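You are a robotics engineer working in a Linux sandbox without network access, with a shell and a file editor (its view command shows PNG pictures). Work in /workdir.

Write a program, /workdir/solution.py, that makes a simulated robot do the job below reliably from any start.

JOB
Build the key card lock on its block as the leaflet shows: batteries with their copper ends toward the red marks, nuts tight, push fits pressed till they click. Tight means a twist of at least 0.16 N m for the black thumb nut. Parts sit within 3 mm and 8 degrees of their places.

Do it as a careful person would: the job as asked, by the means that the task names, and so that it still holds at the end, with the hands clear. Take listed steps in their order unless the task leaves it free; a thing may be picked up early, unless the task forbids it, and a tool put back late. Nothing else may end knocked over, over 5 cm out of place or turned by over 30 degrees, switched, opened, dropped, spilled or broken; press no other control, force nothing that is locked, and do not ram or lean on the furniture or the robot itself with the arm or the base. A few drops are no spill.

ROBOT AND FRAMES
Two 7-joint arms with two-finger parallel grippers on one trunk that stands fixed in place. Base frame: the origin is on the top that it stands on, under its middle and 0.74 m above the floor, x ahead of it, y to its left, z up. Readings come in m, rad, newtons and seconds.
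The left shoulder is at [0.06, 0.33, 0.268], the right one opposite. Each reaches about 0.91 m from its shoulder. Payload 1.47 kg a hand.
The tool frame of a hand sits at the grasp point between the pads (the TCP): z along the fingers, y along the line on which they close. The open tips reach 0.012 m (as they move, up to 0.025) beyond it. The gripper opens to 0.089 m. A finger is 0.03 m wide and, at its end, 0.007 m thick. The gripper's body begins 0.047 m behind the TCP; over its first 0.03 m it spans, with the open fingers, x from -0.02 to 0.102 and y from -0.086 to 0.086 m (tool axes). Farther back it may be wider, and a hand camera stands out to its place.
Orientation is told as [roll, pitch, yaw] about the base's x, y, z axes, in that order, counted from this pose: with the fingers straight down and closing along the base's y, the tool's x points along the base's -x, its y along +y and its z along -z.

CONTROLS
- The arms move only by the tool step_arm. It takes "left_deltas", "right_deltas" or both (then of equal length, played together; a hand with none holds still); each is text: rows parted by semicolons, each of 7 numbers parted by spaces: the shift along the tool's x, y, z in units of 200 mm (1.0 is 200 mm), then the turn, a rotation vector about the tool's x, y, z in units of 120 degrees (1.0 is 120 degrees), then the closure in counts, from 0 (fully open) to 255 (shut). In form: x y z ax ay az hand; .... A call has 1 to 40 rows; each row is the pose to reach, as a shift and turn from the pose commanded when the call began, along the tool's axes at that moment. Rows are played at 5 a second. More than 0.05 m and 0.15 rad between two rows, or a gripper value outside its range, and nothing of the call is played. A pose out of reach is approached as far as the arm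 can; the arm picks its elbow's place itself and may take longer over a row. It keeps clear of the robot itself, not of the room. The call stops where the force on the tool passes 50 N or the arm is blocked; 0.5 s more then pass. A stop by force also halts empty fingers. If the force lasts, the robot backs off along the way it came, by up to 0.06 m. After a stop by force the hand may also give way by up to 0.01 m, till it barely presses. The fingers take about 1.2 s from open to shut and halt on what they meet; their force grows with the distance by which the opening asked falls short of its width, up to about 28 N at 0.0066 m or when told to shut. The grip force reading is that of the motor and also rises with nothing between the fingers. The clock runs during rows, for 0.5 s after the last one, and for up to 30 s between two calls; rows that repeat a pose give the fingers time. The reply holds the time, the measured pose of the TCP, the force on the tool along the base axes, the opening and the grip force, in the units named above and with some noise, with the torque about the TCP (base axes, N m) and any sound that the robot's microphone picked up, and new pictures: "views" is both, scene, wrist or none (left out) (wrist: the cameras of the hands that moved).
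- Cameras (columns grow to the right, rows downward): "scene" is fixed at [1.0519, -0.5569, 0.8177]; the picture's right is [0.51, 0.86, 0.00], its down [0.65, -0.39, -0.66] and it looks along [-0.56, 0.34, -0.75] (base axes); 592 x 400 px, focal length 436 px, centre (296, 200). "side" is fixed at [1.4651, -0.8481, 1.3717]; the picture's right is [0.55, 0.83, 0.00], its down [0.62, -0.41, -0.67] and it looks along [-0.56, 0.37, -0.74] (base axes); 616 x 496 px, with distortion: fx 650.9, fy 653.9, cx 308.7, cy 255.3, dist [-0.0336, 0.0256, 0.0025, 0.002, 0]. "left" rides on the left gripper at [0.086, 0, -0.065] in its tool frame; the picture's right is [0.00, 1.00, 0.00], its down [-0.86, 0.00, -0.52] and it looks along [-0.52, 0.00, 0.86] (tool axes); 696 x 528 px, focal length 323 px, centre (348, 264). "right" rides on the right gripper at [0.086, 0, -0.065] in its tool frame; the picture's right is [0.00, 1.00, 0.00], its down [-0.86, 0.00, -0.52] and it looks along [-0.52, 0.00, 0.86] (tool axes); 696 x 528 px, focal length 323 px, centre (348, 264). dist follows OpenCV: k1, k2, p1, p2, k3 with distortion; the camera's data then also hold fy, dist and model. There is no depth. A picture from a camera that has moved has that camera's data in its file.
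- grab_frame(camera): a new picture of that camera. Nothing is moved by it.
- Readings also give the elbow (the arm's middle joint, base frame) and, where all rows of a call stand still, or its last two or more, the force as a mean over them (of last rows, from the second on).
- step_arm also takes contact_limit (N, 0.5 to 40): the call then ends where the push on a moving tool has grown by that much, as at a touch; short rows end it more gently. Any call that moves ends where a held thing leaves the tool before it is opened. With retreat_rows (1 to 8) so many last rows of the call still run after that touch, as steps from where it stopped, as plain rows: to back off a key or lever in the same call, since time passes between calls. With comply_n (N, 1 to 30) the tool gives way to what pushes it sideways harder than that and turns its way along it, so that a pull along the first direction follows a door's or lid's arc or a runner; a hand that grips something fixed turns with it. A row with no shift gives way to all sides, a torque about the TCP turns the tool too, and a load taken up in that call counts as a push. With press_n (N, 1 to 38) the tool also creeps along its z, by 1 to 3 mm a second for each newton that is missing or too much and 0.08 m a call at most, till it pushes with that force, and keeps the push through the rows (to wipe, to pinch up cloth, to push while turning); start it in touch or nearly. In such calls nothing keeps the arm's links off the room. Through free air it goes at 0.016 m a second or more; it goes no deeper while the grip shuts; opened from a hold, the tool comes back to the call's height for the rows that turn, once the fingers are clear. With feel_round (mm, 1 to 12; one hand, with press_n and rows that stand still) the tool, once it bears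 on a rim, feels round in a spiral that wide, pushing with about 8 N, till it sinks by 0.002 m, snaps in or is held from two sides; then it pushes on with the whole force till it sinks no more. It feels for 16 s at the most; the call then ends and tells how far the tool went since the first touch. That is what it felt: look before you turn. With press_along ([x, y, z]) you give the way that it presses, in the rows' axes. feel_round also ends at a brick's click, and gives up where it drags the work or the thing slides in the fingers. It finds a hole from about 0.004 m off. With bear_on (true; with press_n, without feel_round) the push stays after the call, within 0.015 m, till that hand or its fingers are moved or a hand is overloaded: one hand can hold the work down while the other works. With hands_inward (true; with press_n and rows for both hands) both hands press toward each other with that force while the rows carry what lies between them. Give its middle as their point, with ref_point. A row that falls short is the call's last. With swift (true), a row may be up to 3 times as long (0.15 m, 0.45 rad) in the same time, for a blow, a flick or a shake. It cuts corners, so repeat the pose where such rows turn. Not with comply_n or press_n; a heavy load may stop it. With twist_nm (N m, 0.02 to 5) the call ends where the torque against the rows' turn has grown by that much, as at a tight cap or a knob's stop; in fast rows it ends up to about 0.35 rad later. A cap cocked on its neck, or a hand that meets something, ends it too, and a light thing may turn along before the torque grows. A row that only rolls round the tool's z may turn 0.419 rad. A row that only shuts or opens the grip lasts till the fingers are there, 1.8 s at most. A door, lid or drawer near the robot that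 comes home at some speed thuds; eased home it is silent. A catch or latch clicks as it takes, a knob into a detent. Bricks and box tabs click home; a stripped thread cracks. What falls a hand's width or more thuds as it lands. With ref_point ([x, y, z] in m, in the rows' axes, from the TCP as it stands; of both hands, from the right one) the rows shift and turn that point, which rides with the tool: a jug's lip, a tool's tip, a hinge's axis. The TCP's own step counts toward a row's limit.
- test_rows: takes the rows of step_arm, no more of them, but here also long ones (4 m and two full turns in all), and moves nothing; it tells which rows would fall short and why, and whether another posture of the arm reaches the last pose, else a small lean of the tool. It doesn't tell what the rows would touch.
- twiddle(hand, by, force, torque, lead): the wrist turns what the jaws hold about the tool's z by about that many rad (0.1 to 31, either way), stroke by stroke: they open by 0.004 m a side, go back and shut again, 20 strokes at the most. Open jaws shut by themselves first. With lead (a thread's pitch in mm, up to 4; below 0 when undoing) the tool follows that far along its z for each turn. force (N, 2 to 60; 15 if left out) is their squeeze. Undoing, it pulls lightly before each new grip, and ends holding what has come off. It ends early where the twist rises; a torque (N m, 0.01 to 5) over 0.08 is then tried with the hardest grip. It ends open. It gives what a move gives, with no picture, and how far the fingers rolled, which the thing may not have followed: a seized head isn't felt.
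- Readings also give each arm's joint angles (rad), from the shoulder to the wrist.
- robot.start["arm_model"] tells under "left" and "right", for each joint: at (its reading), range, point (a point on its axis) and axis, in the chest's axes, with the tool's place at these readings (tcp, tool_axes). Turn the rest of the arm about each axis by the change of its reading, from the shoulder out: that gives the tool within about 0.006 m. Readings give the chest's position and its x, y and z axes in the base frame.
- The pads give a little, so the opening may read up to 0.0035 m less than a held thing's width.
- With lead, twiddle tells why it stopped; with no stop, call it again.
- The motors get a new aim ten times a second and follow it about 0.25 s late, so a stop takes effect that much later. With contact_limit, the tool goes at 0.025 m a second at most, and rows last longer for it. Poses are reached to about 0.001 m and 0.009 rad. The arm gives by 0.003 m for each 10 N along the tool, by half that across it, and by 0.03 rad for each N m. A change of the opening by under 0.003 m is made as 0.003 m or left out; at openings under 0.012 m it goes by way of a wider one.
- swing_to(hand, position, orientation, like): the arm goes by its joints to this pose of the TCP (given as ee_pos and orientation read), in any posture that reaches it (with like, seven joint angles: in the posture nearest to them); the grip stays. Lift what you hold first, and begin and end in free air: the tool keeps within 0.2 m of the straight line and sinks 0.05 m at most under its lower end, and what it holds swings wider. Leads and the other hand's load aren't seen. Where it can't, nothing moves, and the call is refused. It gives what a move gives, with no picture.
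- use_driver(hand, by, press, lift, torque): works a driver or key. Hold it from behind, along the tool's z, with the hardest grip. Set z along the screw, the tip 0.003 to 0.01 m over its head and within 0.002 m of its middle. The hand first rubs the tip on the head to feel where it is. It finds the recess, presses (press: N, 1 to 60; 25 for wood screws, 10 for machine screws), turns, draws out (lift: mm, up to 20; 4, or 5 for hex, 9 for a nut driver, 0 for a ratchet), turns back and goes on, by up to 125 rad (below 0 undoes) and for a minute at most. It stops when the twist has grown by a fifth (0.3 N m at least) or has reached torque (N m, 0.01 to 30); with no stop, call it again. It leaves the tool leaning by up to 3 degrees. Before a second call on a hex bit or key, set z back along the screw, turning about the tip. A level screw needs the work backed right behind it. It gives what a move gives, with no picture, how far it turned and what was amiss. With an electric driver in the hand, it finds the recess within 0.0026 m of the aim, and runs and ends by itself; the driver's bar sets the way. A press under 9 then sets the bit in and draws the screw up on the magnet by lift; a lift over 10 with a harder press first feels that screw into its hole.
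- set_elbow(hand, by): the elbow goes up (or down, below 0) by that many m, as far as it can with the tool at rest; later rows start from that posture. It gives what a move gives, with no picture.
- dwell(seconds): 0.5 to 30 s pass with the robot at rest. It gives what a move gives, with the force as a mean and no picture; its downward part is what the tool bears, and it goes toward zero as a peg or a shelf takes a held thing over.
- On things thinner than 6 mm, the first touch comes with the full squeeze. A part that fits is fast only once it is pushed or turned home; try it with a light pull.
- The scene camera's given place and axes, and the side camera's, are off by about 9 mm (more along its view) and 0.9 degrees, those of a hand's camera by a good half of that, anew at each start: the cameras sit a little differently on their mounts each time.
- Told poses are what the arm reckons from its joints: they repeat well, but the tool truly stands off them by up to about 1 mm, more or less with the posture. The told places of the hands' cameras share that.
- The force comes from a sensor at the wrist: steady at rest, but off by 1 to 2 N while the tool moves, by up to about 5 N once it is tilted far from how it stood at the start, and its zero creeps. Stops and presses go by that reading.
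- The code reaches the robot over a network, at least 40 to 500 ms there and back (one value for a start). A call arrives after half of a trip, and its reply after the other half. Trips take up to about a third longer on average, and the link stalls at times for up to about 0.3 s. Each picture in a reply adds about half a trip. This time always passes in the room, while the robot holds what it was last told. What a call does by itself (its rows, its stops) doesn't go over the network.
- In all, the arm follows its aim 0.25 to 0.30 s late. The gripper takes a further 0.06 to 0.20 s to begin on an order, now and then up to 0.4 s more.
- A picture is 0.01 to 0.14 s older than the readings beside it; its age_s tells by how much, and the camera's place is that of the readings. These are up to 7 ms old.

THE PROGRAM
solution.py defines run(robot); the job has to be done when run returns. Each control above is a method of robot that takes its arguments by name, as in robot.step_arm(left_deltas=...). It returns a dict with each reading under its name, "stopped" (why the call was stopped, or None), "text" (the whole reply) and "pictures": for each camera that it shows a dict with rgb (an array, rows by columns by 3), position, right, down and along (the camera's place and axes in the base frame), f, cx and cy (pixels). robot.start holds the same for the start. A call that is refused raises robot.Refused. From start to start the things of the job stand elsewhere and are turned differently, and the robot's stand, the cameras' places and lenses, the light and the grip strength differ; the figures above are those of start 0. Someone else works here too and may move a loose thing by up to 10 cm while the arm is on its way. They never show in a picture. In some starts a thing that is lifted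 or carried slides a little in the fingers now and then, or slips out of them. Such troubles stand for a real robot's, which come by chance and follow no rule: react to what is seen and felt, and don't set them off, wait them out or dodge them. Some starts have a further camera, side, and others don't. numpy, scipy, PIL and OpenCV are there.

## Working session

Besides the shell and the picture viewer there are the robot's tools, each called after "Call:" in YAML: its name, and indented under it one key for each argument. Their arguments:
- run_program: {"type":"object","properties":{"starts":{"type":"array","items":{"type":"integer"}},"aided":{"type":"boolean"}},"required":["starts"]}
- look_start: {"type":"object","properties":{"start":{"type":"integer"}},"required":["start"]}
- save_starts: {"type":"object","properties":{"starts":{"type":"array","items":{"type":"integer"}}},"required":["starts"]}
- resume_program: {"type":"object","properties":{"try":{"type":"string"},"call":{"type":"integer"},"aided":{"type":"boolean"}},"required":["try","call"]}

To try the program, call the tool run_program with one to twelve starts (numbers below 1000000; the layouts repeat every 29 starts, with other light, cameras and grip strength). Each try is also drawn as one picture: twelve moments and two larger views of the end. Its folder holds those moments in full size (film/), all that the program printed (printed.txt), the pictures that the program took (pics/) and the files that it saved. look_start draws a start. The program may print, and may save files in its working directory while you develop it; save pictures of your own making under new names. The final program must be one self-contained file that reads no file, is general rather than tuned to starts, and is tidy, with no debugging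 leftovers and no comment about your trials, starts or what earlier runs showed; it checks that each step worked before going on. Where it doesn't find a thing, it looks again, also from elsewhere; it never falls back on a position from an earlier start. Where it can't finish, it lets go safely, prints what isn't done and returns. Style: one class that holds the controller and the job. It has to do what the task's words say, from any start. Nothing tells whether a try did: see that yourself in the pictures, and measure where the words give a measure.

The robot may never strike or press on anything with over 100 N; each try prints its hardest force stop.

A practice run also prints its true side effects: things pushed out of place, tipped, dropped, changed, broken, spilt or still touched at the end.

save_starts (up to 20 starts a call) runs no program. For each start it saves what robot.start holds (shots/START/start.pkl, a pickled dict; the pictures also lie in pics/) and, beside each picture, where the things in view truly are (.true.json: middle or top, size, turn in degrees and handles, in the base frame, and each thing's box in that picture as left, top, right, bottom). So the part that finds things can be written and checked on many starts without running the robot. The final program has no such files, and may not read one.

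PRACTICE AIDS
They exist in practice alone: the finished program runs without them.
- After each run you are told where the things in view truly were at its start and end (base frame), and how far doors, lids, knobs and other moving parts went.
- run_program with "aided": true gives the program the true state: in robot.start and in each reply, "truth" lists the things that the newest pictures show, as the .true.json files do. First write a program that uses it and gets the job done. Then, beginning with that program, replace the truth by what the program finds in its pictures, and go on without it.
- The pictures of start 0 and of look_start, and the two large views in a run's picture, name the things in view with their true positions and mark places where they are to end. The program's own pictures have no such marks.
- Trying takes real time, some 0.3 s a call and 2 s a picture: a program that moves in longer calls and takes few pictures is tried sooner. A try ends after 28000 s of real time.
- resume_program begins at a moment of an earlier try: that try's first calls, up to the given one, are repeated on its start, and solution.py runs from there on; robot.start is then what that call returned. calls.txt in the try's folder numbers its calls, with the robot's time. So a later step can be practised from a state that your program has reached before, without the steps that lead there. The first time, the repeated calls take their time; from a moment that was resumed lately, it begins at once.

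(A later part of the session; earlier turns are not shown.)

```bash
cd /workdir && cat dev/s3b_find.py dev/s2_kit.py
```

```text
# ---------------------------------------------------------------- finding things by their colours

def tint(rgb):
    """Brightness, redness and blueness, on scales on which a change of the light only adds to them."""
    return (np.log(rgb + 20) @ np.array([[1 / 3, 1, 0], [1 / 3, -1, -1], [1 / 3, 0, 1]])).astype(np.float32)


def mat_tint(view, block):
    """The tint of the mat, which tells what the light is like. Till the block is found, the mat is taken to be the
    greenest of the pale areas."""
    if block is not None:
        pixels = project(view, apply(block, grid(*MAT, 0.005)))
        pixels = pixels[sample(view.clear, pixels) > 0.9]
        if len(pixels) > 30:
            return np.median(tint(sample(view.rgb, pixels)), axis=0)
    areas = tint(cv2.medianBlur(view.rgb.astype(np.uint8), 15)[::4, ::4].reshape(-1, 3).astype(float))
    areas = areas[(np.abs(areas - (4.8, 0, -0.15)) < (0.8, 0.2, 0.25)).all(1)]
    if len(areas) < 100:
        return tint(FACING_UP[0])
    mat = np.median(areas[np.argsort(areas @ (0, 2, 1))[:len(areas) // 15]], axis=0)
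    for _ in range(2):
        mat = np.median(areas[np.argsort(np.linalg.norm((areas - mat)[:, 1:], axis=1))[:len(areas) // 5]], axis=0)
    return mat


def paint_maps(view, block):
    """How likely (0 to 255) each pixel is to show each paint and not the ground, which is pale and smooth."""
    seen = tint(cv2.GaussianBlur(view.rgb, (0, 0), 0.7)) - mat_tint(view, block)
    soft = cv2.GaussianBlur(seen, (0, 0), 1.2)
    rough = cv2.morphologyEx(soft, cv2.MORPH_GRADIENT, np.ones((5, 5))) @ np.float32([1, 2, 2])
    bare = (np.abs(soft - (-0.2, 0.04, 0)) < (0.75, 0.12, 0.2)).all(2) & (rough < 0.18)
    _, labels, stats, _ = cv2.connectedComponentsWithStats(cv2.morphologyEx(np.uint8(bare), cv2.MORPH_OPEN, np.ones((9, 9))))
    bare = np.float32((labels > 0) & (stats[labels, cv2.CC_STAT_AREA] > 2500))[..., None]
    sums = np.dstack([soft * bare, bare])
    sums = cv2.GaussianBlur(sums, (0, 0), 3) + 0.01 * cv2.GaussianBlur(sums, (0, 0), 15)
    ground = sums[..., :3] / (sums[..., 3:] + 1e-5)

    def nearness(wanted, sigma):
        return 1 / (1 + np.square(np.square(seen - np.float32(wanted)) @ np.float32(1 / sigma ** 2) / 5))

    def painted(colour, shine):
        wanted = tint(colour) - tint(FACING_UP[0])
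        hue = np.abs(wanted) * (0, 0.2, 0.3) + 0.12 * np.abs(wanted[1:]).sum() * np.array([0, 1, 1])
        return nearness(wanted, (0.25 * shine ** 0.5, 0.02, 0.03) + hue)

    raised_off = 1 - nearness(ground, np.array([0.08, 0.03, 0.04]))
    return np.array([np.uint8(255 * np.maximum(painted(up, shine), painted(side, shine)) * raised_off)
                     for up, side, shine in zip(FACING_UP, FACING_SIDE, SHINE)])


def uncovered(view, scene):
    """1 at the pixels that show neither a thing of the scene nor the gripper, else 0."""
    height, width = view.rgb.shape[:2]
    pixels = np.stack(np.meshgrid(np.arange(1.5, width, 4), np.arange(1.5, height, 4)), -1)
    free = trace(view, pixels.reshape(-1, 2), [*scene, *view.hides])[3].reshape(pixels.shape[:2]) < 0
    return cv2.resize(cv2.erode(free.astype(np.float32), np.ones((2, 2))), (width, height))


def likeness(views, shape, frame, shifts=np.zeros((1, 3))):
    """How well each paint of a shape shows where it should and not next to that, with frame moved by each shift."""
    pad = np.array([1, 1, 0]) * (0.004 + 0.04 * shape.radius)
    cloud = np.random.default_rng(0).uniform(shape.low - pad, shape.high + pad, (220, 3))
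    agreed, seen = np.zeros(len(shifts)), np.full(len(shifts), 0.1)
    for view in views:
        eye = apply(inv(frame), view.camera[:3, 3])
        rays = (cloud - eye) / np.linalg.norm(cloud - eye, axis=1)[:, None]
        depth, which, _ = cast(shape, eye, rays)
        hit = np.isfinite(depth)
        points = np.where(hit[:, None], eye + rays * np.where(hit, depth, 0)[:, None], cloud)
        paint = np.where(hit, shape.paint[which], 0)
        beside, group = paint[np.where(hit & (paint != paint[:, None]), rays @ rays.T, -1).argmax(1)], hit * (which + 1)
        weight = (np.bincount(group)[group] + 6.0) ** -0.6
        own, other = (part / max(part.sum(), 1e-9) for part in (weight * hit, weight * (beside != paint) * (beside > 0)))
        pixels = np.rint(project(view, apply(frame, points)[:, None] + shifts)).astype(int)
        inside = in_picture(view, pixels, 0)
        columns, rows = np.moveaxis(pixels * inside[..., None], -1, 0)
        clear = view.clear[rows, columns] * inside
        agreed += own @ (view.paints[paint[:, None], rows, columns] * clear)
        agreed -= other @ (view.paints[beside[:, None], rows, columns] * clear)
        seen += own @ clear
    return agreed / seen / 255


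def best_views(views, points, count=3):
    """The views that show these points most clearly and steeply."""
    middle = points.mean(0)
    merits = [sample(view.clear, project(view, points)).mean() * np.cos(slant(middle - view.camera[:3, 3]))
              / np.sqrt(pixel_size(view, middle)) for view in views]
    return [views[k] for k in np.argsort(merits)[::-1][:count] if merits[k] >= 0.5 * max(merits)]


def likely_spots(views, shape, spots):
    """Those of the spots for a shape's biggest solid round which the views show its paints."""
    paints, width, shown, seen = list(set(shape.paint)), 0.7 * (shape.high - shape.low)[:2].min(), 0, 0.2
    for view in views:
        pixels = project(view, spots)
        clear, size = sample(view.clear, pixels), int(width / pixel_size(view, spots.mean(0))) + 1
        shown = shown + clear * sample(cv2.blur(view.paints[paints].max(0), (size, size)), pixels)
        seen = seen + clear
    return spots[shown > 90 * seen]


def read_colours(views, scene, block):
    for view in views:
        view.clear = uncovered(view, scene)
        if view.paints is None:
            view.paints = paint_maps(view, block)


def judge(views, shape, frame, others, span, turn):
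    """Refines a rough pose, and scores it by the edges and the colours that it explains."""
    frame = seek(views[0], shape, frame, others, span, turn)
    about = pose(apply(frame, shape.centre))
    frame = fit(views, shape, frame, others, about=about, windows=(4, 2.5, 1.5, 1)).frame
    fits = [fit([view], shape, frame, others, (MM, MM, 0, 0, 0, 0.03), about, (1.5, 1)) for view in views]
    weights = [sum(edges.weight.sum() for edges in found.matched) + 1e-9 for found in fits]
    share = np.average([found.share for found in fits], weights=weights)
    return SimpleNamespace(frame=frame, share=share, score=share + likeness(views, shape, frame)[0])


def loosen(views, shape, match, others):
    """A match with its height and tilt fitted too, if that explains the views clearly better."""
    free = fit(views, shape, match.frame, others, FREE, pose(apply(match.frame, shape.centre)), (6, 4, 4, 2.5, 1.5, 1))
    loose = judge(views, shape, free.frame, others, MM, 0)
    return loose if loose.share > match.share + 0.08 else match


def search(views, shape, lie, area, others, count, alike=1):
    """The best matches of a shape that lies so, in any turn, the best first.

    The area is a frame with a range along its x and y. alike counts the turns in which the shape looks the same."""
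    if not views:
        return []
    step, core = max(0.0025, 0.06 * shape.radius), apply(lie, shape.mid[shape.half.prod(1).argmax()])
    lie = pose(-core * (1, 1, 0)) @ lie
    spots = likely_spots(views, shape, apply(area[0], grid(*area[1:], step)) * (1, 1, 0) + core * (0, 0, 1))
    spots = spots[distances(others, spots) > 0.002]
    tiles, found = np.unique(np.floor(spots / max(0.1, shape.radius * 2)), axis=0, return_inverse=True)[1].ravel(), []
    for tile in np.unique(tiles):
        middle = spots[tiles == tile].mean(0)
        shifts = spots[tiles == tile] - middle
        near = best_views(views, middle + (shifts[:, None] + grid((-1, 1), (-1, 1), 1) * shape.radius / 2).reshape(-1, 3))
        for turn in np.linspace(0, 2 * np.pi / alike, int(np.pi / alike * shape.radius / step) + 1, endpoint=False):
            frame = flat(*middle[:2], 0, turn) @ lie
            colour = likeness(near, shape, frame, shifts)
            good = np.flatnonzero(colour > max(0.15, 0.6 * colour.max()))
            matched = [visible_edges(view, shape, frame, [], most=80, hidden=False) for view in near if len(good)]
            scores = [edge_scores(edges, frame, shifts[good], 0.6 * step / pixel_size(edges.view, middle))
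                      for edges in matched if len(edges.points) > 12]
            if scores:
                on, seen = np.sum(scores, axis=0)
                score = colour[good] + on / (seen + 3)
                found += [(score[k], pose(shifts[good[k]]) @ frame, near) for k in np.argsort(-score)[:12]]
    rough = []
    for _, frame, near in sorted(found, key=lambda entry: -entry[0]):
        if len(rough) < count and all(apart(shape, frame, other) > 0.4 * shape.radius or gap(frame, other)[1] > 1.2
                                      for other, _ in rough):
            rough.append((frame, near))
    matches = [judge(near, shape, frame, others, 0.2 * shape.radius, step / shape.radius) for frame, near in rough]
    return sorted(matches, key=lambda match: -match.score)


def apart(shape, frame, other):
    return np.linalg.norm(apply(frame, shape.centre) - apply(other, shape.centre))


def around(point, reach):
    return pose(point), (-reach, reach), (-reach, reach)


# ---------------------------------------------------------------- the kit and the gripper

MAT = (-0.395, 0.395), (-0.235, 0.085)
MAT_TOP = 0.008
BOTH = (-1, 1)
STUDS = (-149.1, 39)
PITCH = 0.8 * MM
THREAD = 6 * 2 * np.pi

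BLOCK = make_shape([
    box(-179.4, 179.4, -47.35, 47.35, 0, 39.9, 'wood', 0.3), box(-157.8, 157.8, -25, 25, 39.9, 43.2, 'plate', 0.6),
    *rim(-140.2, -14.3, 23.6, 3.5, 43.2, 47, 'plate', 0.5), *rim(16.2, 27.85, 15.2, 2.7, 43.2, 50.05, 'black', 2),
    *rim(46.2, 67.85, 18.9, 2.5, 43.2, 47.5, 'plate'), cylinder(2, 99, 0, 16.3, 43.2, 46.7, 'plate'),
    *[cylinder(2, -2, 16 * side, 2.7, 43.2, 49.9, 'brass') for side in BOTH],
    *[cylinder(2, 78.6, 7.15 * side, 1.9, 43.2, 54.8, 'plate') for side in BOTH],
    *[cylinder(2, x, 0, 4.4, 43.2, 71, 'plate') for x in STUDS],
    *[cylinder(2, x, 0, 2.35, 71, 84.5, 'steel') for x in STUDS], cylinder(2, 138, 0, 2.95, 43.2, 82.4, 'steel')])

SHAPES = {
    'holder': make_shape([
        box(-59.3, 59.3, -19.5, 19.5, 0, 3.7, 'black'), box(-2, 2, -19.5, 19.5, 0, 15.1, 'black'),
        box(-59.3, 59.3, -0.9, 0.9, 0, 10, 'black'), box(54.7, 59.3, -19.5, 19.5, 15.1, 15.4, 'red'),
        *[box(54.7 * end, 59.3 * end, -19.5, 19.5, 0, 15.1, 'black') for end in BOTH],
        *[box(x0, x1, 17.2 * side, 19.5 * side, 0, 10.3, 'black') for side in BOTH
          for x0, x1 in ((-59.3, -41), (-16.4, 16.4), (41, 59.3))],
        *[box(x - dx, x + dx, 9.05 * side - dy, 9.05 * side + dy, 3.7, top, paint) for side in BOTH
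          for x in (-16.1, 41) for dx, dy, top, paint in ((8, 4.35, 3.75, 'red'), (4, 1, 3.8, 'white'),
                                                          (1, 4, 3.8, 'white'))],
        *[box(x - 3.5, x + 3.5, 8.05 * side, 10.05 * side, 3.7, 3.8, 'white') for side in BOTH
          for x in (-43.2, 13.9)]]),
    'battery': make_shape([
        cylinder(0, 0, 7.1, 6.85, -24.8, 10, 'blue'), cylinder(0, 0, 7.1, 6.85, 10, 22.3, 'copper'),
        cylinder(0, 0, 7.1, 6.7, 22.3, 23.05, 'blue', 0.3), cylinder(0, 0, 7.1, 2.5, 23.05, 24.8, 'steel', 0)]),
    'reader': make_shape([
        box(-17.9, 17.9, -20.9, 20.9, 8.2, 9.8, 'green'), box(-14.9, 4.6, -10.85, 10.85, 9.8, 20.6, 'steel'),
        box(8.5, 13.5, -12, 12, 2, 8.2, 'black', 0),
        *[box(x - 2.5, x + 2.5, 14 * side, 18 * side, 9.8, 11, 'black') for side in BOTH for x in (-10.6, -1.6)]]),
    'motor': make_shape([
        box(-7.9, 7.9, -16, 16, 0, 3.2, 'orange'), box(-7.95, 7.95, -16, -4.1, 3.2, 17.5, 'orange'),
        box(-7, 7, -4.1, 15, 3.2, 14.8, 'steel', 0.2)]),
    'follower': make_shape([
        cylinder(2, 0, 0, 12.8, 0, 13, 'brass'), box(-23.8, -11.5, -3.85, 3.85, 5, 13, 'brass', 2),
        box(-4.1, 4.1, -4.1, 4.1, -0.02, 13.02, 'hole', 0.5)]),
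    'spindle': make_shape([box(-4, 4, -4, 4, 0, 50.1, 'steel'), cylinder(2, 0, 0, 8.3, 22.4, 26.1, 'steel')]),
    'cover': make_shape([
        box(-161.9, 161.9, -28.85, 28.85, 0, 34.1, 'bronze'), box(-79.9, 9.8, -21.8, 21.8, 34, 34.5, 'black'),
        cylinder(2, -35, 0, 5.85, 34, 34.55, 'white'), box(-73, -70.8, -9, 9, 34, 34.55, 'green'),
        *[cylinder(2, x, 0, radius, 34, 34.12, 'black') for x, radius in zip((*STUDS, 99, 138), (3.3, 3.3, 6.5, 3.9))]]),
    'nut': make_shape([cylinder(2, 0, 0, 11.15, 0, 11.2, 'grey'), cylinder(2, 0, 0, 9.1, 11.2, 13.7, 'grey')]),
    'turn': make_shape([cylinder(2, 0, 0, 12.85, 0, 8.9, 'steel'), box(-12.55, 12.55, -3.25, 3.25, 8.9, 22.5, 'steel')]),
    'lever': make_shape([cylinder(2, 0, 0, 11.9, 0, 19, 'steel'), cylinder(2, 0, 0, 10, 19, 42.3, 'steel'),
                         cylinder(1, 0, 33, 9, -107.2, 0, 'steel')]),
}

# the wooden rests on which some parts lie ready, in the frames of these parts
RESTS = {
    'battery': make_shape([box(15 * end, 23 * end, 7.8 * side, 10.7 * side, 0, 3, 'pine', 0.1)
                           for end in BOTH for side in BOTH]),
    'reader': make_shape([box(x - 3, x + 3, -15, 15, 0, 8, 'pine', 0.1) for x in (-14.3, 3.7)]),
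    'spindle': make_shape([box(-10.7, 10.7, -10.7, 10.7, 0, 18, 'pine')]),
    'lever': make_shape([box(-15, 15, -99, -87, 0, 24, 'pine', 0.1)]),
}
ON_RESTS = {name: make_shape(SHAPES[name].solids + rest.solids) for name, rest in RESTS.items()}

# the room behind the block that is left to the leaflet on its stand, in the block's frame
LEAFLET = make_shape([box(-420, 420, 100 + 0.56 * z, 440, z - 8, z + 22, 'white') for z in range(0, 270, 30)], 25 * MM)
COLUMN = make_shape([cylinder(2, 0, 0, 70, 0, 330, 'white')], 15 * MM)


def grip(closing, *bounds, spin=None):
    """The pads meet the faces of a box that lie across the closing axis; they may be spun about a round axis."""
    low, high = np.reshape(bounds, (3, 2)).T * MM
    half = (high - low) / 2 * (1 - np.eye(3)[closing])
    patch = np.stack(np.meshgrid(*(np.linspace(-size, size, 7 if size else 1) for size in half)), -1).reshape(-1, 3)
    return SimpleNamespace(centre=(low + high) / 2, width=(high - low)[closing], closing=np.eye(3)[closing],
                           patch=patch, spin=None if spin is None else np.eye(3)[spin])


def kind(seats, grips, floor, entry, entered, button=None, alike=(2, 1), sprung=0, slack=9):
    """How a kind of part goes on.

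    The fingertips stay above floor. The part can first meet its seat when it is entry above it, and it has found
    its way in once it is less than entered above it. A push fit is pressed at its button, and springs may hold it
    up by sprung till then. alike is an axis and the number of turns about it after which the part is the same.
    To let go of it, the fingers open by slack."""
    return SimpleNamespace(seats=[pose(np.array(seat) * MM) for seat in seats], grips=grips, floor=floor * MM,
                           entry=entry * MM, entered=entered * MM, button=button and np.array(button) * MM,
                           alike=[rot(np.eye(3)[alike[0]] * 2 * np.pi * k / alike[1]) for k in range(alike[1])],
                           yaws=alike[1] if alike[0] == 2 else 1, sprung=sprung * MM, slack=slack * MM)


# in the order of the leaflet
KINDS = {
    'holder': kind([(-77, 0, 43.2)], [grip(1, -12, 12, -19.6, 19.6, 7, 15)], 5, 4, 2.4, (0, 0, 15.1)),
    'battery': kind([(-77 + x, y, 47) for y in (-9.05, 9.05) for x in (-28.4, 28.4)],
                    [grip(1, -7, 7, -6.9, 6.9, 7, 7, spin=0)], -3, 12, 8.5, (0, 0, 13.6), (0, 24), 7.5, 5),
    'reader': kind([(11, 0, 42)], [grip(1, 4, 18, -20.9, 20.9, 7, 9.8)], 3.8, 8, 6.2, (0, 0, 20.6)),
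    'motor': kind([(57, 0, 43.2)], [grip(1, -7, 7, -16, 16, 9, 15)], 6, 5, 1.9, (0, -9, 17.5)),
    'follower': kind([(99, 0, 43.2)], [grip(1, 0, 0, -12.9, 12.9, 6, 13)], 4.5, 7, 1),
    'spindle': kind([(99, 0, 43.2)], [grip(axis, -4, 4, -4, 4, 32, 50) for axis in (0, 1)], 28, 14, 4, alike=(2, 4)),
    'cover': kind([(0, 0, 40)], [grip(1, -12, 12, -29, 29, 14, 32)], 8, 55, 1.2),
    'nut': kind([(x, 0, 74) for x in STUDS], [grip(1, 0, 0, -10.9, 10.9, 5, 11.5, spin=2)], 3.5, 11, 6.5, alike=(2, 12)),
    'turn': kind([(138, 0, 74.5)], [grip(1, -12, 12, -4, 4, 13, 23)], 10.5, 9, 5, (0, 0, 22.5), (2, 2)),
    'lever': kind([(99, 0, 74.5)], [grip(0, -8.8, 8.8, -39, -15, 33, 33, spin=1)], 6, 20, 8, (0, 0, 42.3)),
}
EASIEST_SEEN_FIRST = 'cover', 'holder', 'lever', 'battery', 'reader', 'motor', 'follower', 'nut', 'turn', 'spindle'


def lie(name, up):
    """The pose in which a part rests on the bare mat with this direction of its own upward."""
    turned = pose(turn=Rotation.align_vectors([(0, 0, 1)], [up])[0].as_matrix()) @ pose(-SHAPES[name].centre)
    return raised(turned, MAT_TOP - apply(turned, SHAPES[name].outline)[:, 2].min())


# how parts can lie when they are off their rests or have fallen over, the most upright first
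UPWARD = {
    'reader': [(0.23, 0, 0.97)], 'motor': [(0, 0, 1), (1, 0, 0), (-1, 0, 0), (0, -0.14, -1)],
    'spindle': [(0, 0, 1), (1, 0, 0)], 'nut': [(0, 0, 1), (1, 0, 0), (0, 0, -1)],
    'lever': [(0, 0.24, 0.97), (1, 0.02, -0.08), (-1, 0.02, -0.08), (0, 0, -1)]}
LIES = {name: [lie(name, up) for up in UPWARD.get(name, [(0, 0, 1)])] for name in KINDS}


def righted(name, frame):
    """Poses in which to set down a part that lies so: upright, then tipped so far that it topples toward upright,
    and last as it is."""
    up, upright = frame[2, :3], LIES[name][0]
    axis = np.cross(up, upright[2, :3]) if up[2] > -0.9 else np.array([0, 1, 0])
    yield upright
    for angle in np.array([75, 65, 55]) * DEG if up @ upright[2, :3] < 0.5 else []:
        tipped = lie(name, rot(angle * axis / np.linalg.norm(axis)) @ up)
        points = apply(tipped, SHAPES[name].outline)
        if points[points[:, 2].argmin()] @ np.cross(tipped[:3, :3] @ axis, (0, 0, 1)) > 0:
            yield tipped
    yield lie(name, up)


def yaws_alike(name, frame):
    """In how many turns about the vertical a part that lies so looks the same."""
    return KINDS[name].yaws if abs(frame[2, 2]) > 0.99 else 1


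FULL_OPENING = 0.0888
CAMERA = pose((0.086, 0, -0.065), np.array([[0, -0.855, -0.518], [1, 0, 0], [0, -0.518, 0.855]]))
CAMERA_LEAN = 31.2 * DEG


def tip_reach(opening):
    """How far the fingertips, which swing on links, stand beyond the tool's point at this opening."""
    return np.sqrt(0.055 ** 2 - (opening / 2 - 0.009) ** 2) - 0.0296


@lru_cache(maxsize=None)
def gripper_shape(opening_mm):
    y, tip = opening_mm / 2, tip_reach(opening_mm * MM) / MM
    solids = [box(-29, 30, -53, 53, -150, -45, 'white'), box(72, 108, -16, 16, -97, -62, 'black')]
    for s in BOTH:
        solids += [box(-15, 15, s * y, s * (y + 7), tip - 38, tip, 'black'),
                   box(-9, 9, s * (y + 7), s * (y + 12.5), tip - 40, tip - 9, 'black'),
                   box(-15, 15, s * y, s * (y + 22), tip - 70, tip - 36, 'black'),
                   box(-9, 9, s * y, s * (y + 50), tip - 80, tip - 54, 'black')]
    return make_shape(solids, 5 * MM)
```

```bash
cd /workdir && cat dev/data.py dev/xdev.py /tmp/x1.py dev/sec.sh dev/t_confirm.py; ls runs | tail -15
```

```text
import sys,os,json,glob,pickle,time
os.chdir('/tmp')
exec(open('/workdir/dev/sol.py').read()+open('/workdir/dev/xdev.py').read())
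LOG=sys.stdout
fit=plain_fit
def records(run,name='fits'):
    f=open(run+f'/{name}.pkl','rb'); R=[]
    while True:
        try: R.append(pickle.load(f))
        except EOFError: return R
def view_from(png,r):
    return SimpleNamespace(rgb=cv2.imread(png)[:,:,::-1].astype(np.float32),f=r['f'],centre=r['centre'],told=r['told'],camera=r['camera'],blur=None,paints=None,hides=[(gripper_shape(round(r['width']/MM)),r['tool'])])
# kit layout in the block frame as measured on start 0
KIT=[('holder',-285.5,-154.8,4),('battery',-245.3,-28.8,180),('battery',-245.8,-83.4,0),('battery',-330.5,-28,0),('battery',-330.7,-83.2,180),('reader',-139.5,-200.2,0),('motor',-60.3,-200.4,70),
 ('follower',244.6,-30.4,-20),('spindle',244.5,-115.5,0),('cover',-0.5,-117,0),('nut',24.6,-199.8,0),('nut',86.6,-200.1,0),('turn',154.5,-200.1,30),('lever',320.3,-35.5,0)]
def kit(block): return [(n,block@flat(x*MM,y*MM,0,a*DEG)) for n,x,y,a in KIT]
def survey(n,run='018'):
    out=[]
    for k in ('s0','s1','s2'):
        r=pickle.load(open(f'/workdir/runs/{run}_start{n}/k_{k}.pkl','rb')); out.append(view_from(f'/workdir/runs/{run}_start{n}/k_{k}.png',r))
    return out,r['block']
STARTS=[2,5,9,10,13,17,20,22,24,26]
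def draw(view,scene,im=None,col=(0,255,255),z=1):
    im=cv2.resize(np.clip(view.rgb,0,255).astype(np.uint8),None,fx=z,fy=z,interpolation=cv2.INTER_CUBIC) if im is None else im
    for k,(s,f) in enumerate(scene):
        e=visible_edges(view,s,f,scene[:k]+scene[k+1:])
        for p in e.pixel:
            x,y=np.round((p+.5)*z-.5).astype(int); im[y,x]=col
    return im
def all_views(n,run='018'):
    """calibration + survey views, recalibrated together"""
    p=f'/tmp/av_{run}_{n}.pkl'
    if os.path.exists(p): return pickle.load(open(p,'rb'))
    d=f'/workdir/runs/{run}_start{n}'
    views,B=survey(n,run); scene=[(SHAPES[a],f) for a,f in kit(B)]
    cal=[view_from(f"{d}/v{r['call']:03d}.png",r) for r in records(d) if r['who']=='calibrate_camera']
    C=inv(views[0].told)@views[0].camera
    for v in cal: v.camera=v.told@C
    m=[fit([v],BLOCK,seek(v,BLOCK,B,scene,.008,DEG),scene,FREE).matched[0] for v in cal+views]
    C2,B2=calibrate(m,B)
    for v in cal+views: v.camera=v.told@C2
    print(n,'old',show(C),show(B),'\n   new',show(C2),show(B2))
    print('   ',*[show(fit([v],BLOCK,B2,scene).frame,B2).replace(' 0.00 | ',' ').replace('-0.00 ','').replace('0.00 ','') for v in cal+views])
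    pickle.dump((cal+views,B2),open(p,'wb')); return cal+views,B2
def eight_views(n):
    views,B=all_views(n); r=pickle.load(open(f'/workdir/runs/018_start{n}/k_block.pkl','rb')); v=view_from(f'/workdir/runs/018_start{n}/k_block.png',r)
    v.camera=v.told@inv(views[0].told)@views[0].camera
    for w in views: w.blur=None; w.paints=None
    return views+[v],B
def load_parts(r):
    ps=[SimpleNamespace(**p) for p in r['parts']]
    for p in ps: p.shape,p.kind=SHAPES[p.name],KINDS[p.name]
    return ps
def scene_of(r,ps,*but):
    return [(BLOCK,r['block'])]+[(p.shape,p.frame) for p in ps if not any(p is b for b in but)]+[(RESTS[n],f) for n,f in r['rests']]
def get(run,n,call):
    r=next(r for r in records(f'/workdir/runs/{run}_start{n}','views') if r['call']==call)
    return r,view_from(f'/workdir/runs/{run}_start{n}/v{call:03d}.png',r)
def crop_at(view,point,half=60,z=2.5,scene=None,others=(),label=''):
    c=project(view,np.asarray(point)).round().astype(int)
    im=cv2.copyMakeBorder(np.clip(view.rgb,0,255).astype(np.uint8),400,400,400,400,cv2.BORDER_CONSTANT)
    c=np.clip(c,-300,[990,820]); x0,y0=c-half
    im=cv2.resize(im[y0+400:y0+400+2*half,x0+400:x0+400+2*half],None,fx=z,fy=z,interpolation=cv2.INTER_CUBIC)
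    for k,(s,f) in enumerate(scene or []):
        e=visible_edges(view,s,f,list(others))
        for p in e.pixel:
            x,y=np.round((p-(x0,y0)+.5)*z-.5).astype(int)
            if 0<=x<im.shape[1] and 0<=y<im.shape[0]: im[y,x]=[(0,255,255),(255,0,255),(255,255,0)][k%3]
    cv2.putText(im,label,(3,14),0,.45,(0,255,0),1); return im
def mosaic(ims,cols,path='/tmp/m.png'):
    ims=list(ims)
    while len(ims)%cols: ims.append(ims[0]*0)
    cv2.imwrite(path,np.vstack([np.hstack(ims[i:i+cols]) for i in range(0,len(ims),cols)])[:,:,::-1])
import inspect
def dimfit(fn,free,groups,windows=(3,2,1.2,1),posefree=(0,1,5),prior=0.3,shift=8.0,**dims):
    """groups: [frame, [(view, others)...]]; each view also gets a small free shift"""
    d={k:v.default for k,v in inspect.signature(fn).parameters.items()}; d.update(dims); nf=len(free); npf=len(posefree)
    for within in windows:
        sh=make_shape(fn(**d)); alt=[make_shape(fn(**{**d,k:d[k]+0.05}),50*MM) for k in free]
        H=np.eye(nf)*prior; g=np.zeros(nf); back=[]; allr=[]
        for G in groups:
            rows=[]
            for i,(v,o) in enumerate(G[1]):
                e=visible_edges(v,sh,G[0],o,most=500)
                if len(e.points)<12: continue
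                match_edges(e,within)
                pts,_,own=edge_points(sh,apply(inv(G[0]),v.camera[:3,3]))
                from scipy.spatial import cKDTree
                own=own[cKDTree(pts).query(e.points)[1]]; nrm=(e.points-sh.mid[own])/sh.half[own]
                r0=misses(e,G[0]); P=e.points; J=[]
                for a in alt:
                    e.points=a.mid[own]+nrm*a.half[own]; J.append((misses(e,G[0])-r0)/0.05)
                e.points=P
                for k in posefree:
                    t=np.zeros(6); t[k]=1e-5; J.append((misses(e,G[0]@pose(t[:3],t[3:]))-r0)/0.01)
                S=np.array([(misses(e,G[0],pose(u*1e-5)@v.camera)-r0)/0.01 for u in np.eye(3)]).T
                w=e.weight*e.trust; w=w/(1+(r0/(0.6*within))**2)*60/(60+w.sum()); J=np.array(J).T
                A=np.c_[J,r0]; M=A.T@(A*w[:,None]); B=A.T@(S*w[:,None])
                rows.append(M-B@np.linalg.solve(S.T@(S*w[:,None])+shift*np.eye(3),B.T)); allr+=list(np.abs(r0[e.trust>.3]))
            if not rows: back.append(None); continue
            M=sum(rows); Pp=M[nf:-1,nf:-1]+1e-3*np.eye(npf); K=np.linalg.solve(Pp,M[nf:-1])
            H+=M[:nf,:nf]-M[:nf,nf:-1]@K[:,:nf]; g+=M[:nf,-1]-M[:nf,nf:-1]@K[:,-1]; back.append(K)
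        x=-np.linalg.solve(H,g)
        for k,dx in zip(free,x): d[k]+=dx
        for G,K in zip(groups,back):
            if K is not None:
                t=np.zeros(6); t[list(posefree)]=-(K[:,:nf]@x+K[:,-1])*MM; G[0]=G[0]@pose(t[:3],t[3:])
    print(fn.__name__,'med %.2f'%np.median(allr),', '.join('%s=%.2f(%.2f)'%(k,d[k],s) for k,s in zip(free,np.sqrt(np.diag(np.linalg.inv(H))))))
    return d
def sees(r,point,far=0.26,low=400):
    l=apply(inv(r['camera']),point); px=l[:2]/max(l[2],1e-3)*r['f']+r['centre']
    return r['block'] is not None and r['who']!='calibrate_camera' and np.linalg.norm(l)<far and 30<px[0]<666 and 30<px[1]<low
def vw(run,n,r):
    v=view_from(f"/workdir/runs/{run}_start{n}/v{r['call']:03d}.png",r); return v
def pick(xs,k): return [xs[i] for i in np.unique(np.linspace(0,len(xs)-1,k).round().astype(int))] if xs else []
# ================================================================ dev only
import pickle, os, time, functools
np.set_printoptions(precision=2, suppress=True, linewidth=200)
TRUE_NAMES = {'battery holder': 'holder', 'lock battery': 'battery', 'card reader module': 'reader', 'clutch motor': 'motor',
              'brass follower': 'follower', 'square spindle': 'spindle', 'lock cover': 'cover', 'black thumb nut': 'nut',
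              'privacy turn': 'turn', 'lever handle': 'lever'}
LOG = open('dev.txt', 'a', buffering=1)


def log(*a):
    print(*a, file=LOG)


class Spy:
    def __init__(s, robot, count=0):
        s.robot, s.count, s.start, s.truth = robot, count, robot.start, robot.start.get('truth')
        s.Refused = robot.Refused

    def __getattr__(s, name):
        def call(**kw):
            try: r = getattr(s.robot, name)(**kw)
            except s.Refused as e:
                log('    REFUSED', name, e, str(kw)[:300]); raise
            s.count += 1
            if r.get('truth'): s.truth = r['truth']
            open('log.txt', 'a').write(f'#### {s.count} {name} {str(kw)[-330:]}\n' + r['text'] + '\n')
            extra = [l for l in r['text'].split('\n') if l and not l.startswith(('left_', 'right_', 'chest', 'time_s', 'left joints', 'right joints', 'stops so far'))]
            if name != 'grab_frame' and extra:
                log(f'    [{s.count} {name}]', ' | '.join(extra).replace("the force on the tool changed by as much as was asked; the commanded pose now lies on the row's line, as far along as the tool got", 'TOUCH')[:420])
            return r
        return call


def things_of(truth):
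    return truth['things'] if isinstance(truth, dict) else (truth or [])


def true_frame(t, shape):
    f = flat(*t['centre'], t['yaw'] * DEG) @ pose(-shape.centre)
    f[2, 3] = MAT_TOP
    return f


def show(frame, ref=np.eye(4)):
    d = inv(ref) @ frame
    return '(%.2f %.2f %.2f | %.2f %.2f %.2f)' % (*d[:3, 3] / MM, *rotvec(d) / DEG)


def shape_name(shape):
    return 'block' if shape is BLOCK else next((k for k, v in SHAPES.items() if v is shape), None) or next(('rest_' + k for k, v in RESTS.items() if v is shape), 'other')


DEV, DONE = SimpleNamespace(d=None), set()
plain_fit = fit


def fit(views, shape, frame, others=(), sigmas=ON_TABLE, about=None, windows=(4, 2.5, 1.5, 1)):
    found = plain_fit(views, shape, frame, others, sigmas, about, windows)
    d = DEV.d
    import sys
    who = sys._getframe(1).f_code.co_name
    if who in ('judge', 'loosen', '<listcomp>'): return found
    log(f'    {d.robot.count} {who} {shape_name(shape)} moved', show(found.frame, frame), 'share %.2f' % found.share, 'at', show(found.frame, d.block) if d.block is not None and shape is not BLOCK else show(found.frame))
    return found


class Dev(LockBuilder):
    def __init__(s, robot, state=None):
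        DEV.d = s
        if state:
            vars(s).update(pickle.load(open(state, 'rb')))
            s.robot = Spy(robot, s.count)
            for p in s.parts: p.shape, p.kind = SHAPES[p.name], KINDS[p.name]
            s.rests = [(RESTS[n], f) for n, f in s.rests]
            return
        super().__init__(Spy(robot))

    def from_truth(s):
        for t in things_of(s.robot.start['truth']):
            if t['name'] == 'lock test block':
                s.block = true_frame(t, BLOCK)
            elif t['name'] in TRUE_NAMES:
                n = TRUE_NAMES[t['name']]
                f = true_frame(t, SHAPES[n])
                s.parts.append(SimpleNamespace(name=n, shape=SHAPES[n], kind=KINDS[n], frame=f, seat=None))
                if n in RESTS: s.rests.append((RESTS[n], f))

    def look(s):
        import sys
        v = super().look(); who = sys._getframe(1).f_code.co_name
        bare = lambda p: {k: x for k, x in vars(p).items() if k not in ('shape', 'kind')}
        rec = dict(who=who, call=s.robot.count, hand=s.hand, camera=v.camera, told=v.told, f=v.f, centre=v.centre, tool=s.tool(), width=float(s.reading('gripper_width')),
                   block=s.block, truth=s.robot.truth, parts=[bare(p) for p in s.parts], held=s.held and bare(s.held), rests=[(shape_name(a)[5:], f) for a, f in s.rests], time=s.reply['time_s'])
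        pickle.dump(rec, open('views.pkl', 'ab'))
        cv2.imwrite(f'v{s.robot.count:03d}.png', np.clip(v.rgb, 0, 255).astype(np.uint8)[:, :, ::-1])
        if s.held: s.tell(s.held, 'HELD ' + who, s.tool())
        return v

    def audit(s):
        """true things that no believed part stands for"""
        for t in things_of(s.robot.truth):
            n = TRUE_NAMES.get(t['name'])
            if n and s.block is not None and not any(p.name == n and np.linalg.norm(np.array(t['centre']) - apply(p.frame, p.shape.centre)) < 0.006 for p in s.parts):
                log('    UNKNOWN', n, apply(inv(s.block), t['centre']) / MM, 'yaw %.0f' % (wrap(t['yaw'] * DEG - yaw_of(s.block)) / DEG), 'tilt', t['tilt'], 'size', t['size'])

    def find_parts(s):
        t = time.process_time(); super().find_parts()
        s.robot.grab_frame(camera='scene')
        log('SURVEY', '%.0f s cpu' % (time.process_time() - t), len(s.parts)); s.audit()

    def inspect(s, name, guess):
        t = time.process_time(); m = super().inspect(name, guess)
        log('INSPECT', name, 'call', s.robot.count, 'guess', show(guess, s.block), '%.0f s cpu' % (time.process_time() - t), m and 'share %.2f score %.2f ' % (m.share, m.score) + show(m.frame, s.block))
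        pickle.dump(dict(name=name, guess=guess, call=s.robot.count), open('inspect.pkl', 'ab'))
        if m: s.tell(SimpleNamespace(name=name, frame=m.frame, shape=SHAPES[name]))
        return m

    def find_again(s, name, attempt):
        super().find_again(name, attempt); s.audit()

    mishaps = 0

    def mount(s, name, seat):
        s.checkpoint(f'{s.robot.count}_{name}')
        try:
            return super().mount(name, seat)
        except RuntimeError as e:
            log('TROUBLE', e, 'at call', s.robot.count, 'tool', show(s.tool(), s.block), 'q', s.reading('joint angles'))
            s.robot.grab_frame(camera='scene'); s.audit(); s.look()
            s.mishaps += 1
            if s.mishaps > s.most or s.reply['time_s'] > s.longest: raise TimeoutError
            raise

    most, longest = 4, 1500

    def confirm(s, part, least):
        r = super().confirm(part, least)
        log('    confirm', show(r, part.frame))
        if least > 0.5: s.tell(SimpleNamespace(name=part.name, frame=r, shape=part.shape))
        return r

    def checkpoint(s, name):
        s.count = s.robot.count
        st = {k: v for k, v in vars(s).items() if k not in ('robot', 'troubles')}
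        st['rests'] = [(shape_name(a)[5:], f) for a, f in s.rests]
        pickle.dump(st, open(f'cp_{name}.pkl', 'wb'))
        log(f'CHECKPOINT {name} call {s.count}')

    def tell(s, part, label='TRUE', axes=None):
        axes = s.block if axes is None else axes
        for t in things_of(s.robot.truth):
            if TRUE_NAMES.get(t['name']) == part.name and np.linalg.norm(np.array(t['centre']) - apply(part.frame, part.shape.centre)) < 0.016 + 0.03 * (part.name not in ('battery',)):
                log('   ', label, part.name, 'off by', ((t['centre'] - apply(part.frame, part.shape.centre)) @ axes[:3, :3] / MM).round(1), 'yaw %.0f' % (wrap(t['yaw'] * DEG - yaw_of(part.frame)) / DEG), 'tilt', t['tilt'])

    def where(s, label):
        p = s.held
        at = show(p.frame, s.seat_now(p)) if p else 'tip ' + str(apply(inv(s.block) @ s.tool(), (0, 0, tip_reach(0))) / MM)
        log('   ', label, at, 'F', s.reading('force'), 'M', s.reading('moment'), 'w %.1f' % (s.reading('gripper_width') / MM))

    def plan(s, part, *a, **k):
        t = time.process_time(); p = super().plan(part, *a, **k)
        if p: log(f'PLAN {part.name} {p.hand} cost {p.cost:.2f} lean {slant((part.frame @ p.grasp)[:3, 2]) / DEG:.0f}/{slant((p.place @ p.grasp)[:3, 2]) / DEG:.0f} x-axis', (inv(s.block) @ p.place @ p.grasp)[:3, 0], 'tip', apply(p.grasp, (0, 0, tip_reach(p.grip.width))) / MM, 'slack %.0f' % (p.slack / MM), '%.1f s' % (time.process_time() - t), 'at %.0f s' % s.reply['time_s'])
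        else: log('PLAN none', part.name)
        return p

    def press(s, force, **k):
        r = super().press(force, **k); s.where(f'press {force}'); return r

    def move(s, target, step=0.03, **k):
        r = super().move(target, step, **k)
        if not r: s.where('touch')
        return r

    def take(s, part, plan):
        super().take(part, plan); log('    taken w %.1f' % (s.reading('gripper_width') / MM), s.reading('grip_force'), 'q', s.reading('joint angles'))

    def measure_seated(s, part):
        r = super().measure_seated(part); s.tell(part); return r

    def straighten(s, part):
        super().straighten(part)
        if part.name in ('cover', 'lever'): log('    straightened', show(s.tool() @ part.in_hand, s.block @ part.goal), 'F', s.reading('force'))

    def calibrate_camera(s):
        super().calibrate_camera(); log('CAL', s.hand, show(s.arm.correction), 'block', show(s.block))

def run(robot):
    import traceback
    try:
        d = Dev(robot); d.run(); log('END', d.reply['time_s'])
    except Exception:
        log(traceback.format_exc()); print('EXC')
# sec.sh RUN part starts...
r=$1; p=$2; shift; shift
for s in "$@"; do echo "== $s"; awk -v p="_$p " '/^CHECKPOINT/{f=index($0,p)} f' /workdir/runs/${r}_start$s/dev.txt | grep -v "^CHECKP\|STILL\|BEFORE\|loose moved\|TOUCH\|found \|UNKNOWN" | sed 's/ M \[[^]]*\]//; s/  */ /g' | cut -c1-170; done
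exec(open('/workdir/dev/data.py').read())
class T(LockBuilder):
    def __init__(s): s.last_seen={}
    def look(s): return s.v
res={}
for d in sorted(sum((glob.glob(f'/workdir/runs/{a}') for a in sys.argv[1:]),[])):
    run,n=d.split('/')[-1].split('_start'); R=records(d,'views')
    for r in R:
        if r['who'] not in ('measure_loose','still_there','confirm'): continue
        s=T(); s.parts=load_parts(r); s.block=r['block']; s.rests=[(RESTS[a],f) for a,f in r['rests']]; s.v=vw(run,n,r)
        p=min((p for p in s.parts if p.seat is None),key=lambda p:np.linalg.norm((apply(p.frame,p.kind.grips[0].centre)-r['tool'][:3,3])[:2]))
        off=min([np.linalg.norm(t['centre']-apply(p.frame,p.shape.centre)) for t in things_of(r['truth']) if TRUE_NAMES.get(t['name'])==p.name]+[1])/MM
        low=r['who']=='still_there'
        try: m=apart(p.shape,s.confirm(p,0.36 if low else 0.6),p.frame)/MM; ok=m<3 or not low
        except RuntimeError: ok,m=False,-1
        res[ok,off<4]=res.get((ok,off<4),0)+1
        if off>4 or not ok: print(run,n,r['call'],r['who'],p.name,'off %.1f moved %.1f'%(off,m),'accepted' if ok else 'lost',flush=True)
print(res)
022_start36
022_start38
022_start49
022_start51
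022_start55
023_start58
023_start61
023_start66
023_start67
023_start68
023_start69
023_start70
023_start71
023_start72
023_start80
```

```bash
cd /workdir && cat dev/s3_vision.py
```

```text
# ---------------------------------------------------------------- pictures

def make_view(picture, correction=np.eye(4), hides=()):
    """A picture with the pose of its camera; hides lists the things that ride in front of that camera."""
    axes = Rotation.from_matrix(np.array([picture['right'], picture['down'], picture['along']]).T).as_matrix()
    rgb, f, centre = picture['rgb'], picture['f'], np.array([picture['cx'], picture['cy']]) - 0.5
    if picture.get('dist') is not None:
        lens = np.array([[f, 0, centre[0]], [0, picture.get('fy', f), centre[1]], [0, 0, 1]])
        plain = np.array([[f, 0, centre[0]], [0, f, centre[1]], [0, 0, 1]])
        rgb = cv2.undistort(rgb, lens, np.array(picture['dist'], float), None, plain)
    told = pose(picture['position'], axes)
    return SimpleNamespace(rgb=rgb.astype(np.float32), f=f, centre=centre, told=told, camera=told @ correction,
                           hides=list(hides), blur=None, paints=None)


def project(view, points, camera=None):
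    local = apply(inv(view.camera if camera is None else camera), points)
    return local[..., :2] / np.maximum(local[..., 2:], 1e-3) * view.f + view.centre


def rays_of(view, pixels):
    local = np.c_[(pixels - view.centre) / view.f, np.ones(len(pixels))]
    return local @ view.camera[:3, :3].T / np.linalg.norm(local, axis=1)[:, None]


def in_picture(view, pixels, margin=3):
    return ((pixels > margin) & (pixels < np.array(view.rgb.shape[1::-1]) - 1 - margin)).all(-1)


def sample(image, pixels):
    """Values of an image at an array of pixels of shape (n, ..., 2)."""
    rows = pixels.reshape(len(pixels), -1, 2).astype(np.float32)
    parts = [cv2.remap(image, rows[k:k + 30000], None, cv2.INTER_LINEAR) for k in range(0, len(rows), 30000)]
    return np.concatenate(parts).reshape(pixels.shape[:-1] + image.shape[2:])


def trace(view, pixels, scene):
    """What a scene should show at these pixels: depth, paint, colour and the index of the thing (-1: the mat)."""
    eye, rays = view.camera[:3, 3], rays_of(view, pixels)
    depth, paint = np.full(len(rays), np.inf), np.zeros(len(rays), int)
    up, owner = np.ones(len(rays)), np.full(len(rays), -1)
    for index, (shape, frame) in enumerate(scene):
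        to = apply(frame, shape.centre) - eye
        near = np.flatnonzero(to @ to - np.maximum(rays @ to, 0) ** 2 <= shape.radius ** 2)
        if len(near):
            distance, which, normal = cast(shape, apply(inv(frame), eye), rays[near] @ frame[:3, :3])
            hit = distance < depth[near]
            near = near[hit]
            depth[near], paint[near], owner[near] = distance[hit], shape.paint[which[hit]], index
            up[near] = np.clip(normal[hit] @ frame[2, :3], 0, 1)
    return depth, paint, FACING_UP[paint] * up[:, None] + FACING_SIDE[paint] * (1 - up[:, None]), owner


def visible_edges(view, shape, frame, others, most=900, hidden=True):
    """The edge points of a shape that the view should show clearly, with the change of colour across them."""
    eye, scene = view.camera[:3, 3], [(shape, frame), *others, *view.hides * hidden]
    local, tangent, owner = edge_points(shape, apply(inv(frame), eye))
    world = apply(frame, local)
    pixel, depth = project(view, world), np.linalg.norm(world - eye, axis=1)
    keep = np.flatnonzero(in_picture(view, pixel))
    keep = keep[::len(keep) // (5 * most) + 1]
    keep = keep[trace(view, pixel[keep], scene)[0] > depth[keep] - 0.3 * MM]
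    run = project(view, world[keep] + tangent[keep] @ frame[:3, :3].T * MM) - pixel[keep]
    length = np.linalg.norm(run, axis=1) + 1e-9
    normal = run[:, ::-1] * (1, -1) / length[:, None]
    probes = pixel[keep, None] + normal[:, None] * np.array([-2.2, -0.7, 0.7, 2.2])[:, None]
    _, paint, colour, seen = trace(view, probes.reshape(-1, 2), scene)
    paint, colour, seen = paint.reshape(-1, 4), colour.reshape(-1, 4, 3), seen.reshape(-1, 4)
    contrast = np.linalg.norm(colour[:, 2] - colour[:, 1], axis=1)
    clutter = np.linalg.norm(colour[:, [0, 3]] - colour[:, [1, 2]], axis=2).max(1)
    good = (contrast > 14) & (clutter < 0.6 * contrast + 25) & (seen[:, 1:3] == 0).any(1)
    keep, contrast, colour, shine = keep[good], contrast[good], colour[good], SHINE[paint[good], None]
    hues = np.array([colour[:, 2] * shine[:, 2] ** k - colour[:, 1] / shine[:, 1] ** k for k in (-1, 0, 1)])
    facing, normal = np.minimum(1, length[good] * depth[keep] / view.f / MM), normal[good]
    weight = shape.weight[owner[keep]] * facing * np.clip(contrast / 80, 0.4, 1)
    parallel = np.linalg.multi_dot([normal, normal.T * weight, normal]) * normal / (weight.sum() + 1e-9)
    return SimpleNamespace(
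        view=view, points=local[keep], pixel=pixel[keep], normal=normal, contrast=contrast,
        hues=(hues / np.linalg.norm(hues, axis=2, keepdims=True)).astype(np.float32),
        brightness=colour.mean((1, 2)), weight=weight * 0.6 / (parallel.sum(1) + 0.1))


def edge_strength(edges, slope):
    """How strongly colour slopes of shape (point, place, 3) resemble the changes that the edges should show."""
    return np.maximum(slope @ edges.hues.transpose(1, 2, 0), 0).max(-1)


def match_edges(edges, within):
    """Moves each edge point across its edge to the best edge of the picture within about so many pixels."""
    reach = np.ceil(max(3, 2 * within))
    across, offsets = np.arange(-reach - 1, reach + 1.1, 0.5), np.arange(-reach, reach + 0.1, 0.5)
    line = edges.pixel[:, None] + edges.normal[:, None] * across[:, None]
    run = edges.normal[:, None, ::-1] * (1, -1)
    profile = sum(sample(edges.view.rgb, line + run * side) for side in (-1, 0, 1)) / 3
    strength = edge_strength(edges, (profile[:, 4:] + profile[:, 3:-1] - profile[:, 1:-3] - profile[:, :-4]) / 2)
    inner = strength[:, 1:-1]
    crest = (inner >= strength[:, :-2]) & (inner > strength[:, 2:])
    merit = crest * np.sqrt(inner) * np.exp(-0.5 * (offsets[1:-1] / within) ** 2)
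    best, rows = merit.argmax(1) + 1, np.arange(len(merit))
    left, top, right = (strength[rows, best + k] for k in (-1, 0, 1))
    offset = offsets[best] + np.clip(0.25 * (right - left) / np.maximum(2 * top - left - right, 1e-6), -0.5, 0.5)
    edges.found = edges.pixel + edges.normal * offset[:, None]
    shade = np.clip((profile.mean((1, 2)) + 15) / (edges.brightness + 15), 0.35, 1)
    edges.trust = (merit.max(1) > 0) * np.clip((top / shade - 8) / np.minimum(0.25 * edges.contrast + 3, 30), 0, 1)
    return edges


def misses(edges, frame, camera=None):
    return ((project(edges.view, apply(frame, edges.points), camera) - edges.found) * edges.normal).sum(-1)


def robust_step(residuals, weights, sigmas, start, scale):
    """One Gauss-Newton step of a fit that shrugs off outliers; sigmas hold the unknowns near zero."""
    base = residuals(start)
    slopes = np.array([(residuals(start + 1e-5 * unit) - base) / 1e-5 for unit in np.eye(len(start))]).T
    step, prior = np.zeros(len(start)), 1 / np.asarray(sigmas) ** 2
    for _ in range(5):
        weighted = slopes.T * weights / (1 + ((base + slopes @ step) / scale) ** 2)
        step = -np.linalg.solve(weighted @ slopes + np.diag(prior), weighted @ base + prior * start)
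    return start + step


ON_TABLE = (0.02, 0.02, 0, 0, 0, 0.5)
FREE = (0.01, 0.01, 0.01, 0.1, 0.1, 0.1)


def fit(views, shape, frame, others=(), sigmas=ON_TABLE, about=None, windows=(4, 2.5, 1.5, 1)):
    """Fits a shape's pose to the edges in the views.

    sigmas tell how far it may shift along and turn about the axes of the frame about (its own, if none is given).
    The result holds the pose, the share of its edges that were found, and the matched edges."""
    about, sigmas = frame if about is None else about, np.array(sigmas, float)
    free = np.flatnonzero(sigmas)

    def moved(values):
        twist = np.zeros(6)
        twist[free] = values
        return about @ pose(twist[:3], twist[3:]) @ inv(about) @ frame

    def residuals(values):
        at = moved(values)
        return np.concatenate([misses(edges, at) for edges in matched])

    values, matched = np.zeros(len(free)), []
    for within in windows:
        matched = [visible_edges(view, shape, moved(values), others) for view in views]
        matched = [match_edges(edges, within) for edges in matched if len(edges.points) > 12]
        if not matched:
            return SimpleNamespace(frame=frame, share=0.0, matched=[])
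        weights = np.concatenate([edges.weight * edges.trust for edges in matched])
        values = robust_step(residuals, weights * 80 / (80 + weights.sum()), sigmas[free], values, 0.6 * within)
    share = weights @ np.exp(-0.5 * residuals(values) ** 2) / sum(edges.weight.sum() for edges in matched)
    return SimpleNamespace(frame=moved(values), share=share, matched=matched)


def edge_scores(edges, frame, shifts, blur):
    """How much edge weight lies on edges of the blurred picture with frame moved by each shift, and how much is seen."""
    view, blur = edges.view, max(1.0, round(2 * blur) / 2)
    if blur != view.blur:
        soft = cv2.GaussianBlur(view.rgb, (0, 0), blur)
        view.blur, view.slopes = blur, [cv2.Sobel(soft, -1, 1 - k, k, scale=blur / 4) for k in (0, 1)]
    pixels = project(view, apply(frame, edges.points)[:, None] + shifts)
    slope = sum(sample(view.slopes[k], pixels) * edges.normal[:, k, None, None] for k in (0, 1))
    full = np.minimum(0.3 * edges.contrast + 5, 35)[:, None]
    return edges.weight @ np.tanh(edge_strength(edges, slope) / full), edges.weight @ in_picture(view, pixels)


def pixel_size(view, point):
    return np.linalg.norm(point - view.camera[:3, 3]) / view.f


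def grid(x, y, step):
    """Level shifts that cover these two ranges."""
    return np.stack(np.meshgrid(*(np.arange(low, high + step / 2, step) for low, high in (x, y)), [0]), -1).reshape(-1, 3)


def seek(view, shape, frame, others, span, turn):
    """The pose within span and turn of frame, level with it, at which the shape's edges lie best in the view."""
    edges, centre = visible_edges(view, shape, frame, others, most=250), apply(frame, shape.centre)
    if len(edges.points) < 12:
        return frame
    step = max(1.5 * pixel_size(view, centre), span / 12)
    shifts, best, best_score = grid((-span, span), (-span, span), step), frame, -1
    for angle in np.linspace(-turn, turn, 2 * int(np.ceil(turn * shape.radius / (1.5 * step))) + 1):
        turned = pose(centre, (0, 0, angle)) @ pose(-centre) @ frame
        score = edge_scores(edges, turned, shifts, 0.6 * step / pixel_size(view, centre))[0]
        if score.max() > best_score:
            best, best_score = pose(shifts[score.argmax()]) @ turned, score.max()
    return best


def calibrate(matched, frame):
    """The camera's offset on its hand and the block's pose that explain the block's edges in several views."""
    def unpack(values):
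        return pose(values[:3], values[3:6]), frame @ flat(values[6], values[7], 0, values[8])

    def residuals(values):
        correction, block = unpack(values)
        return np.concatenate([misses(edges, block, pose(shift) @ edges.view.told @ correction)
                               for edges, shift in zip(matched, values[9:].reshape(-1, 3))])

    sigmas = [0.005] * 3 + [0.01] * 3 + [0.05, 0.05, 0.2] + [0.15 * MM] * 3 * len(matched)
    weights = np.concatenate([0.2 * edges.weight * edges.trust for edges in matched])
    values = np.zeros(len(sigmas))
    for scale in (10, 3, 1, 0.6):
        values = robust_step(residuals, weights, sigmas, values, scale)
    return unpack(values)
```

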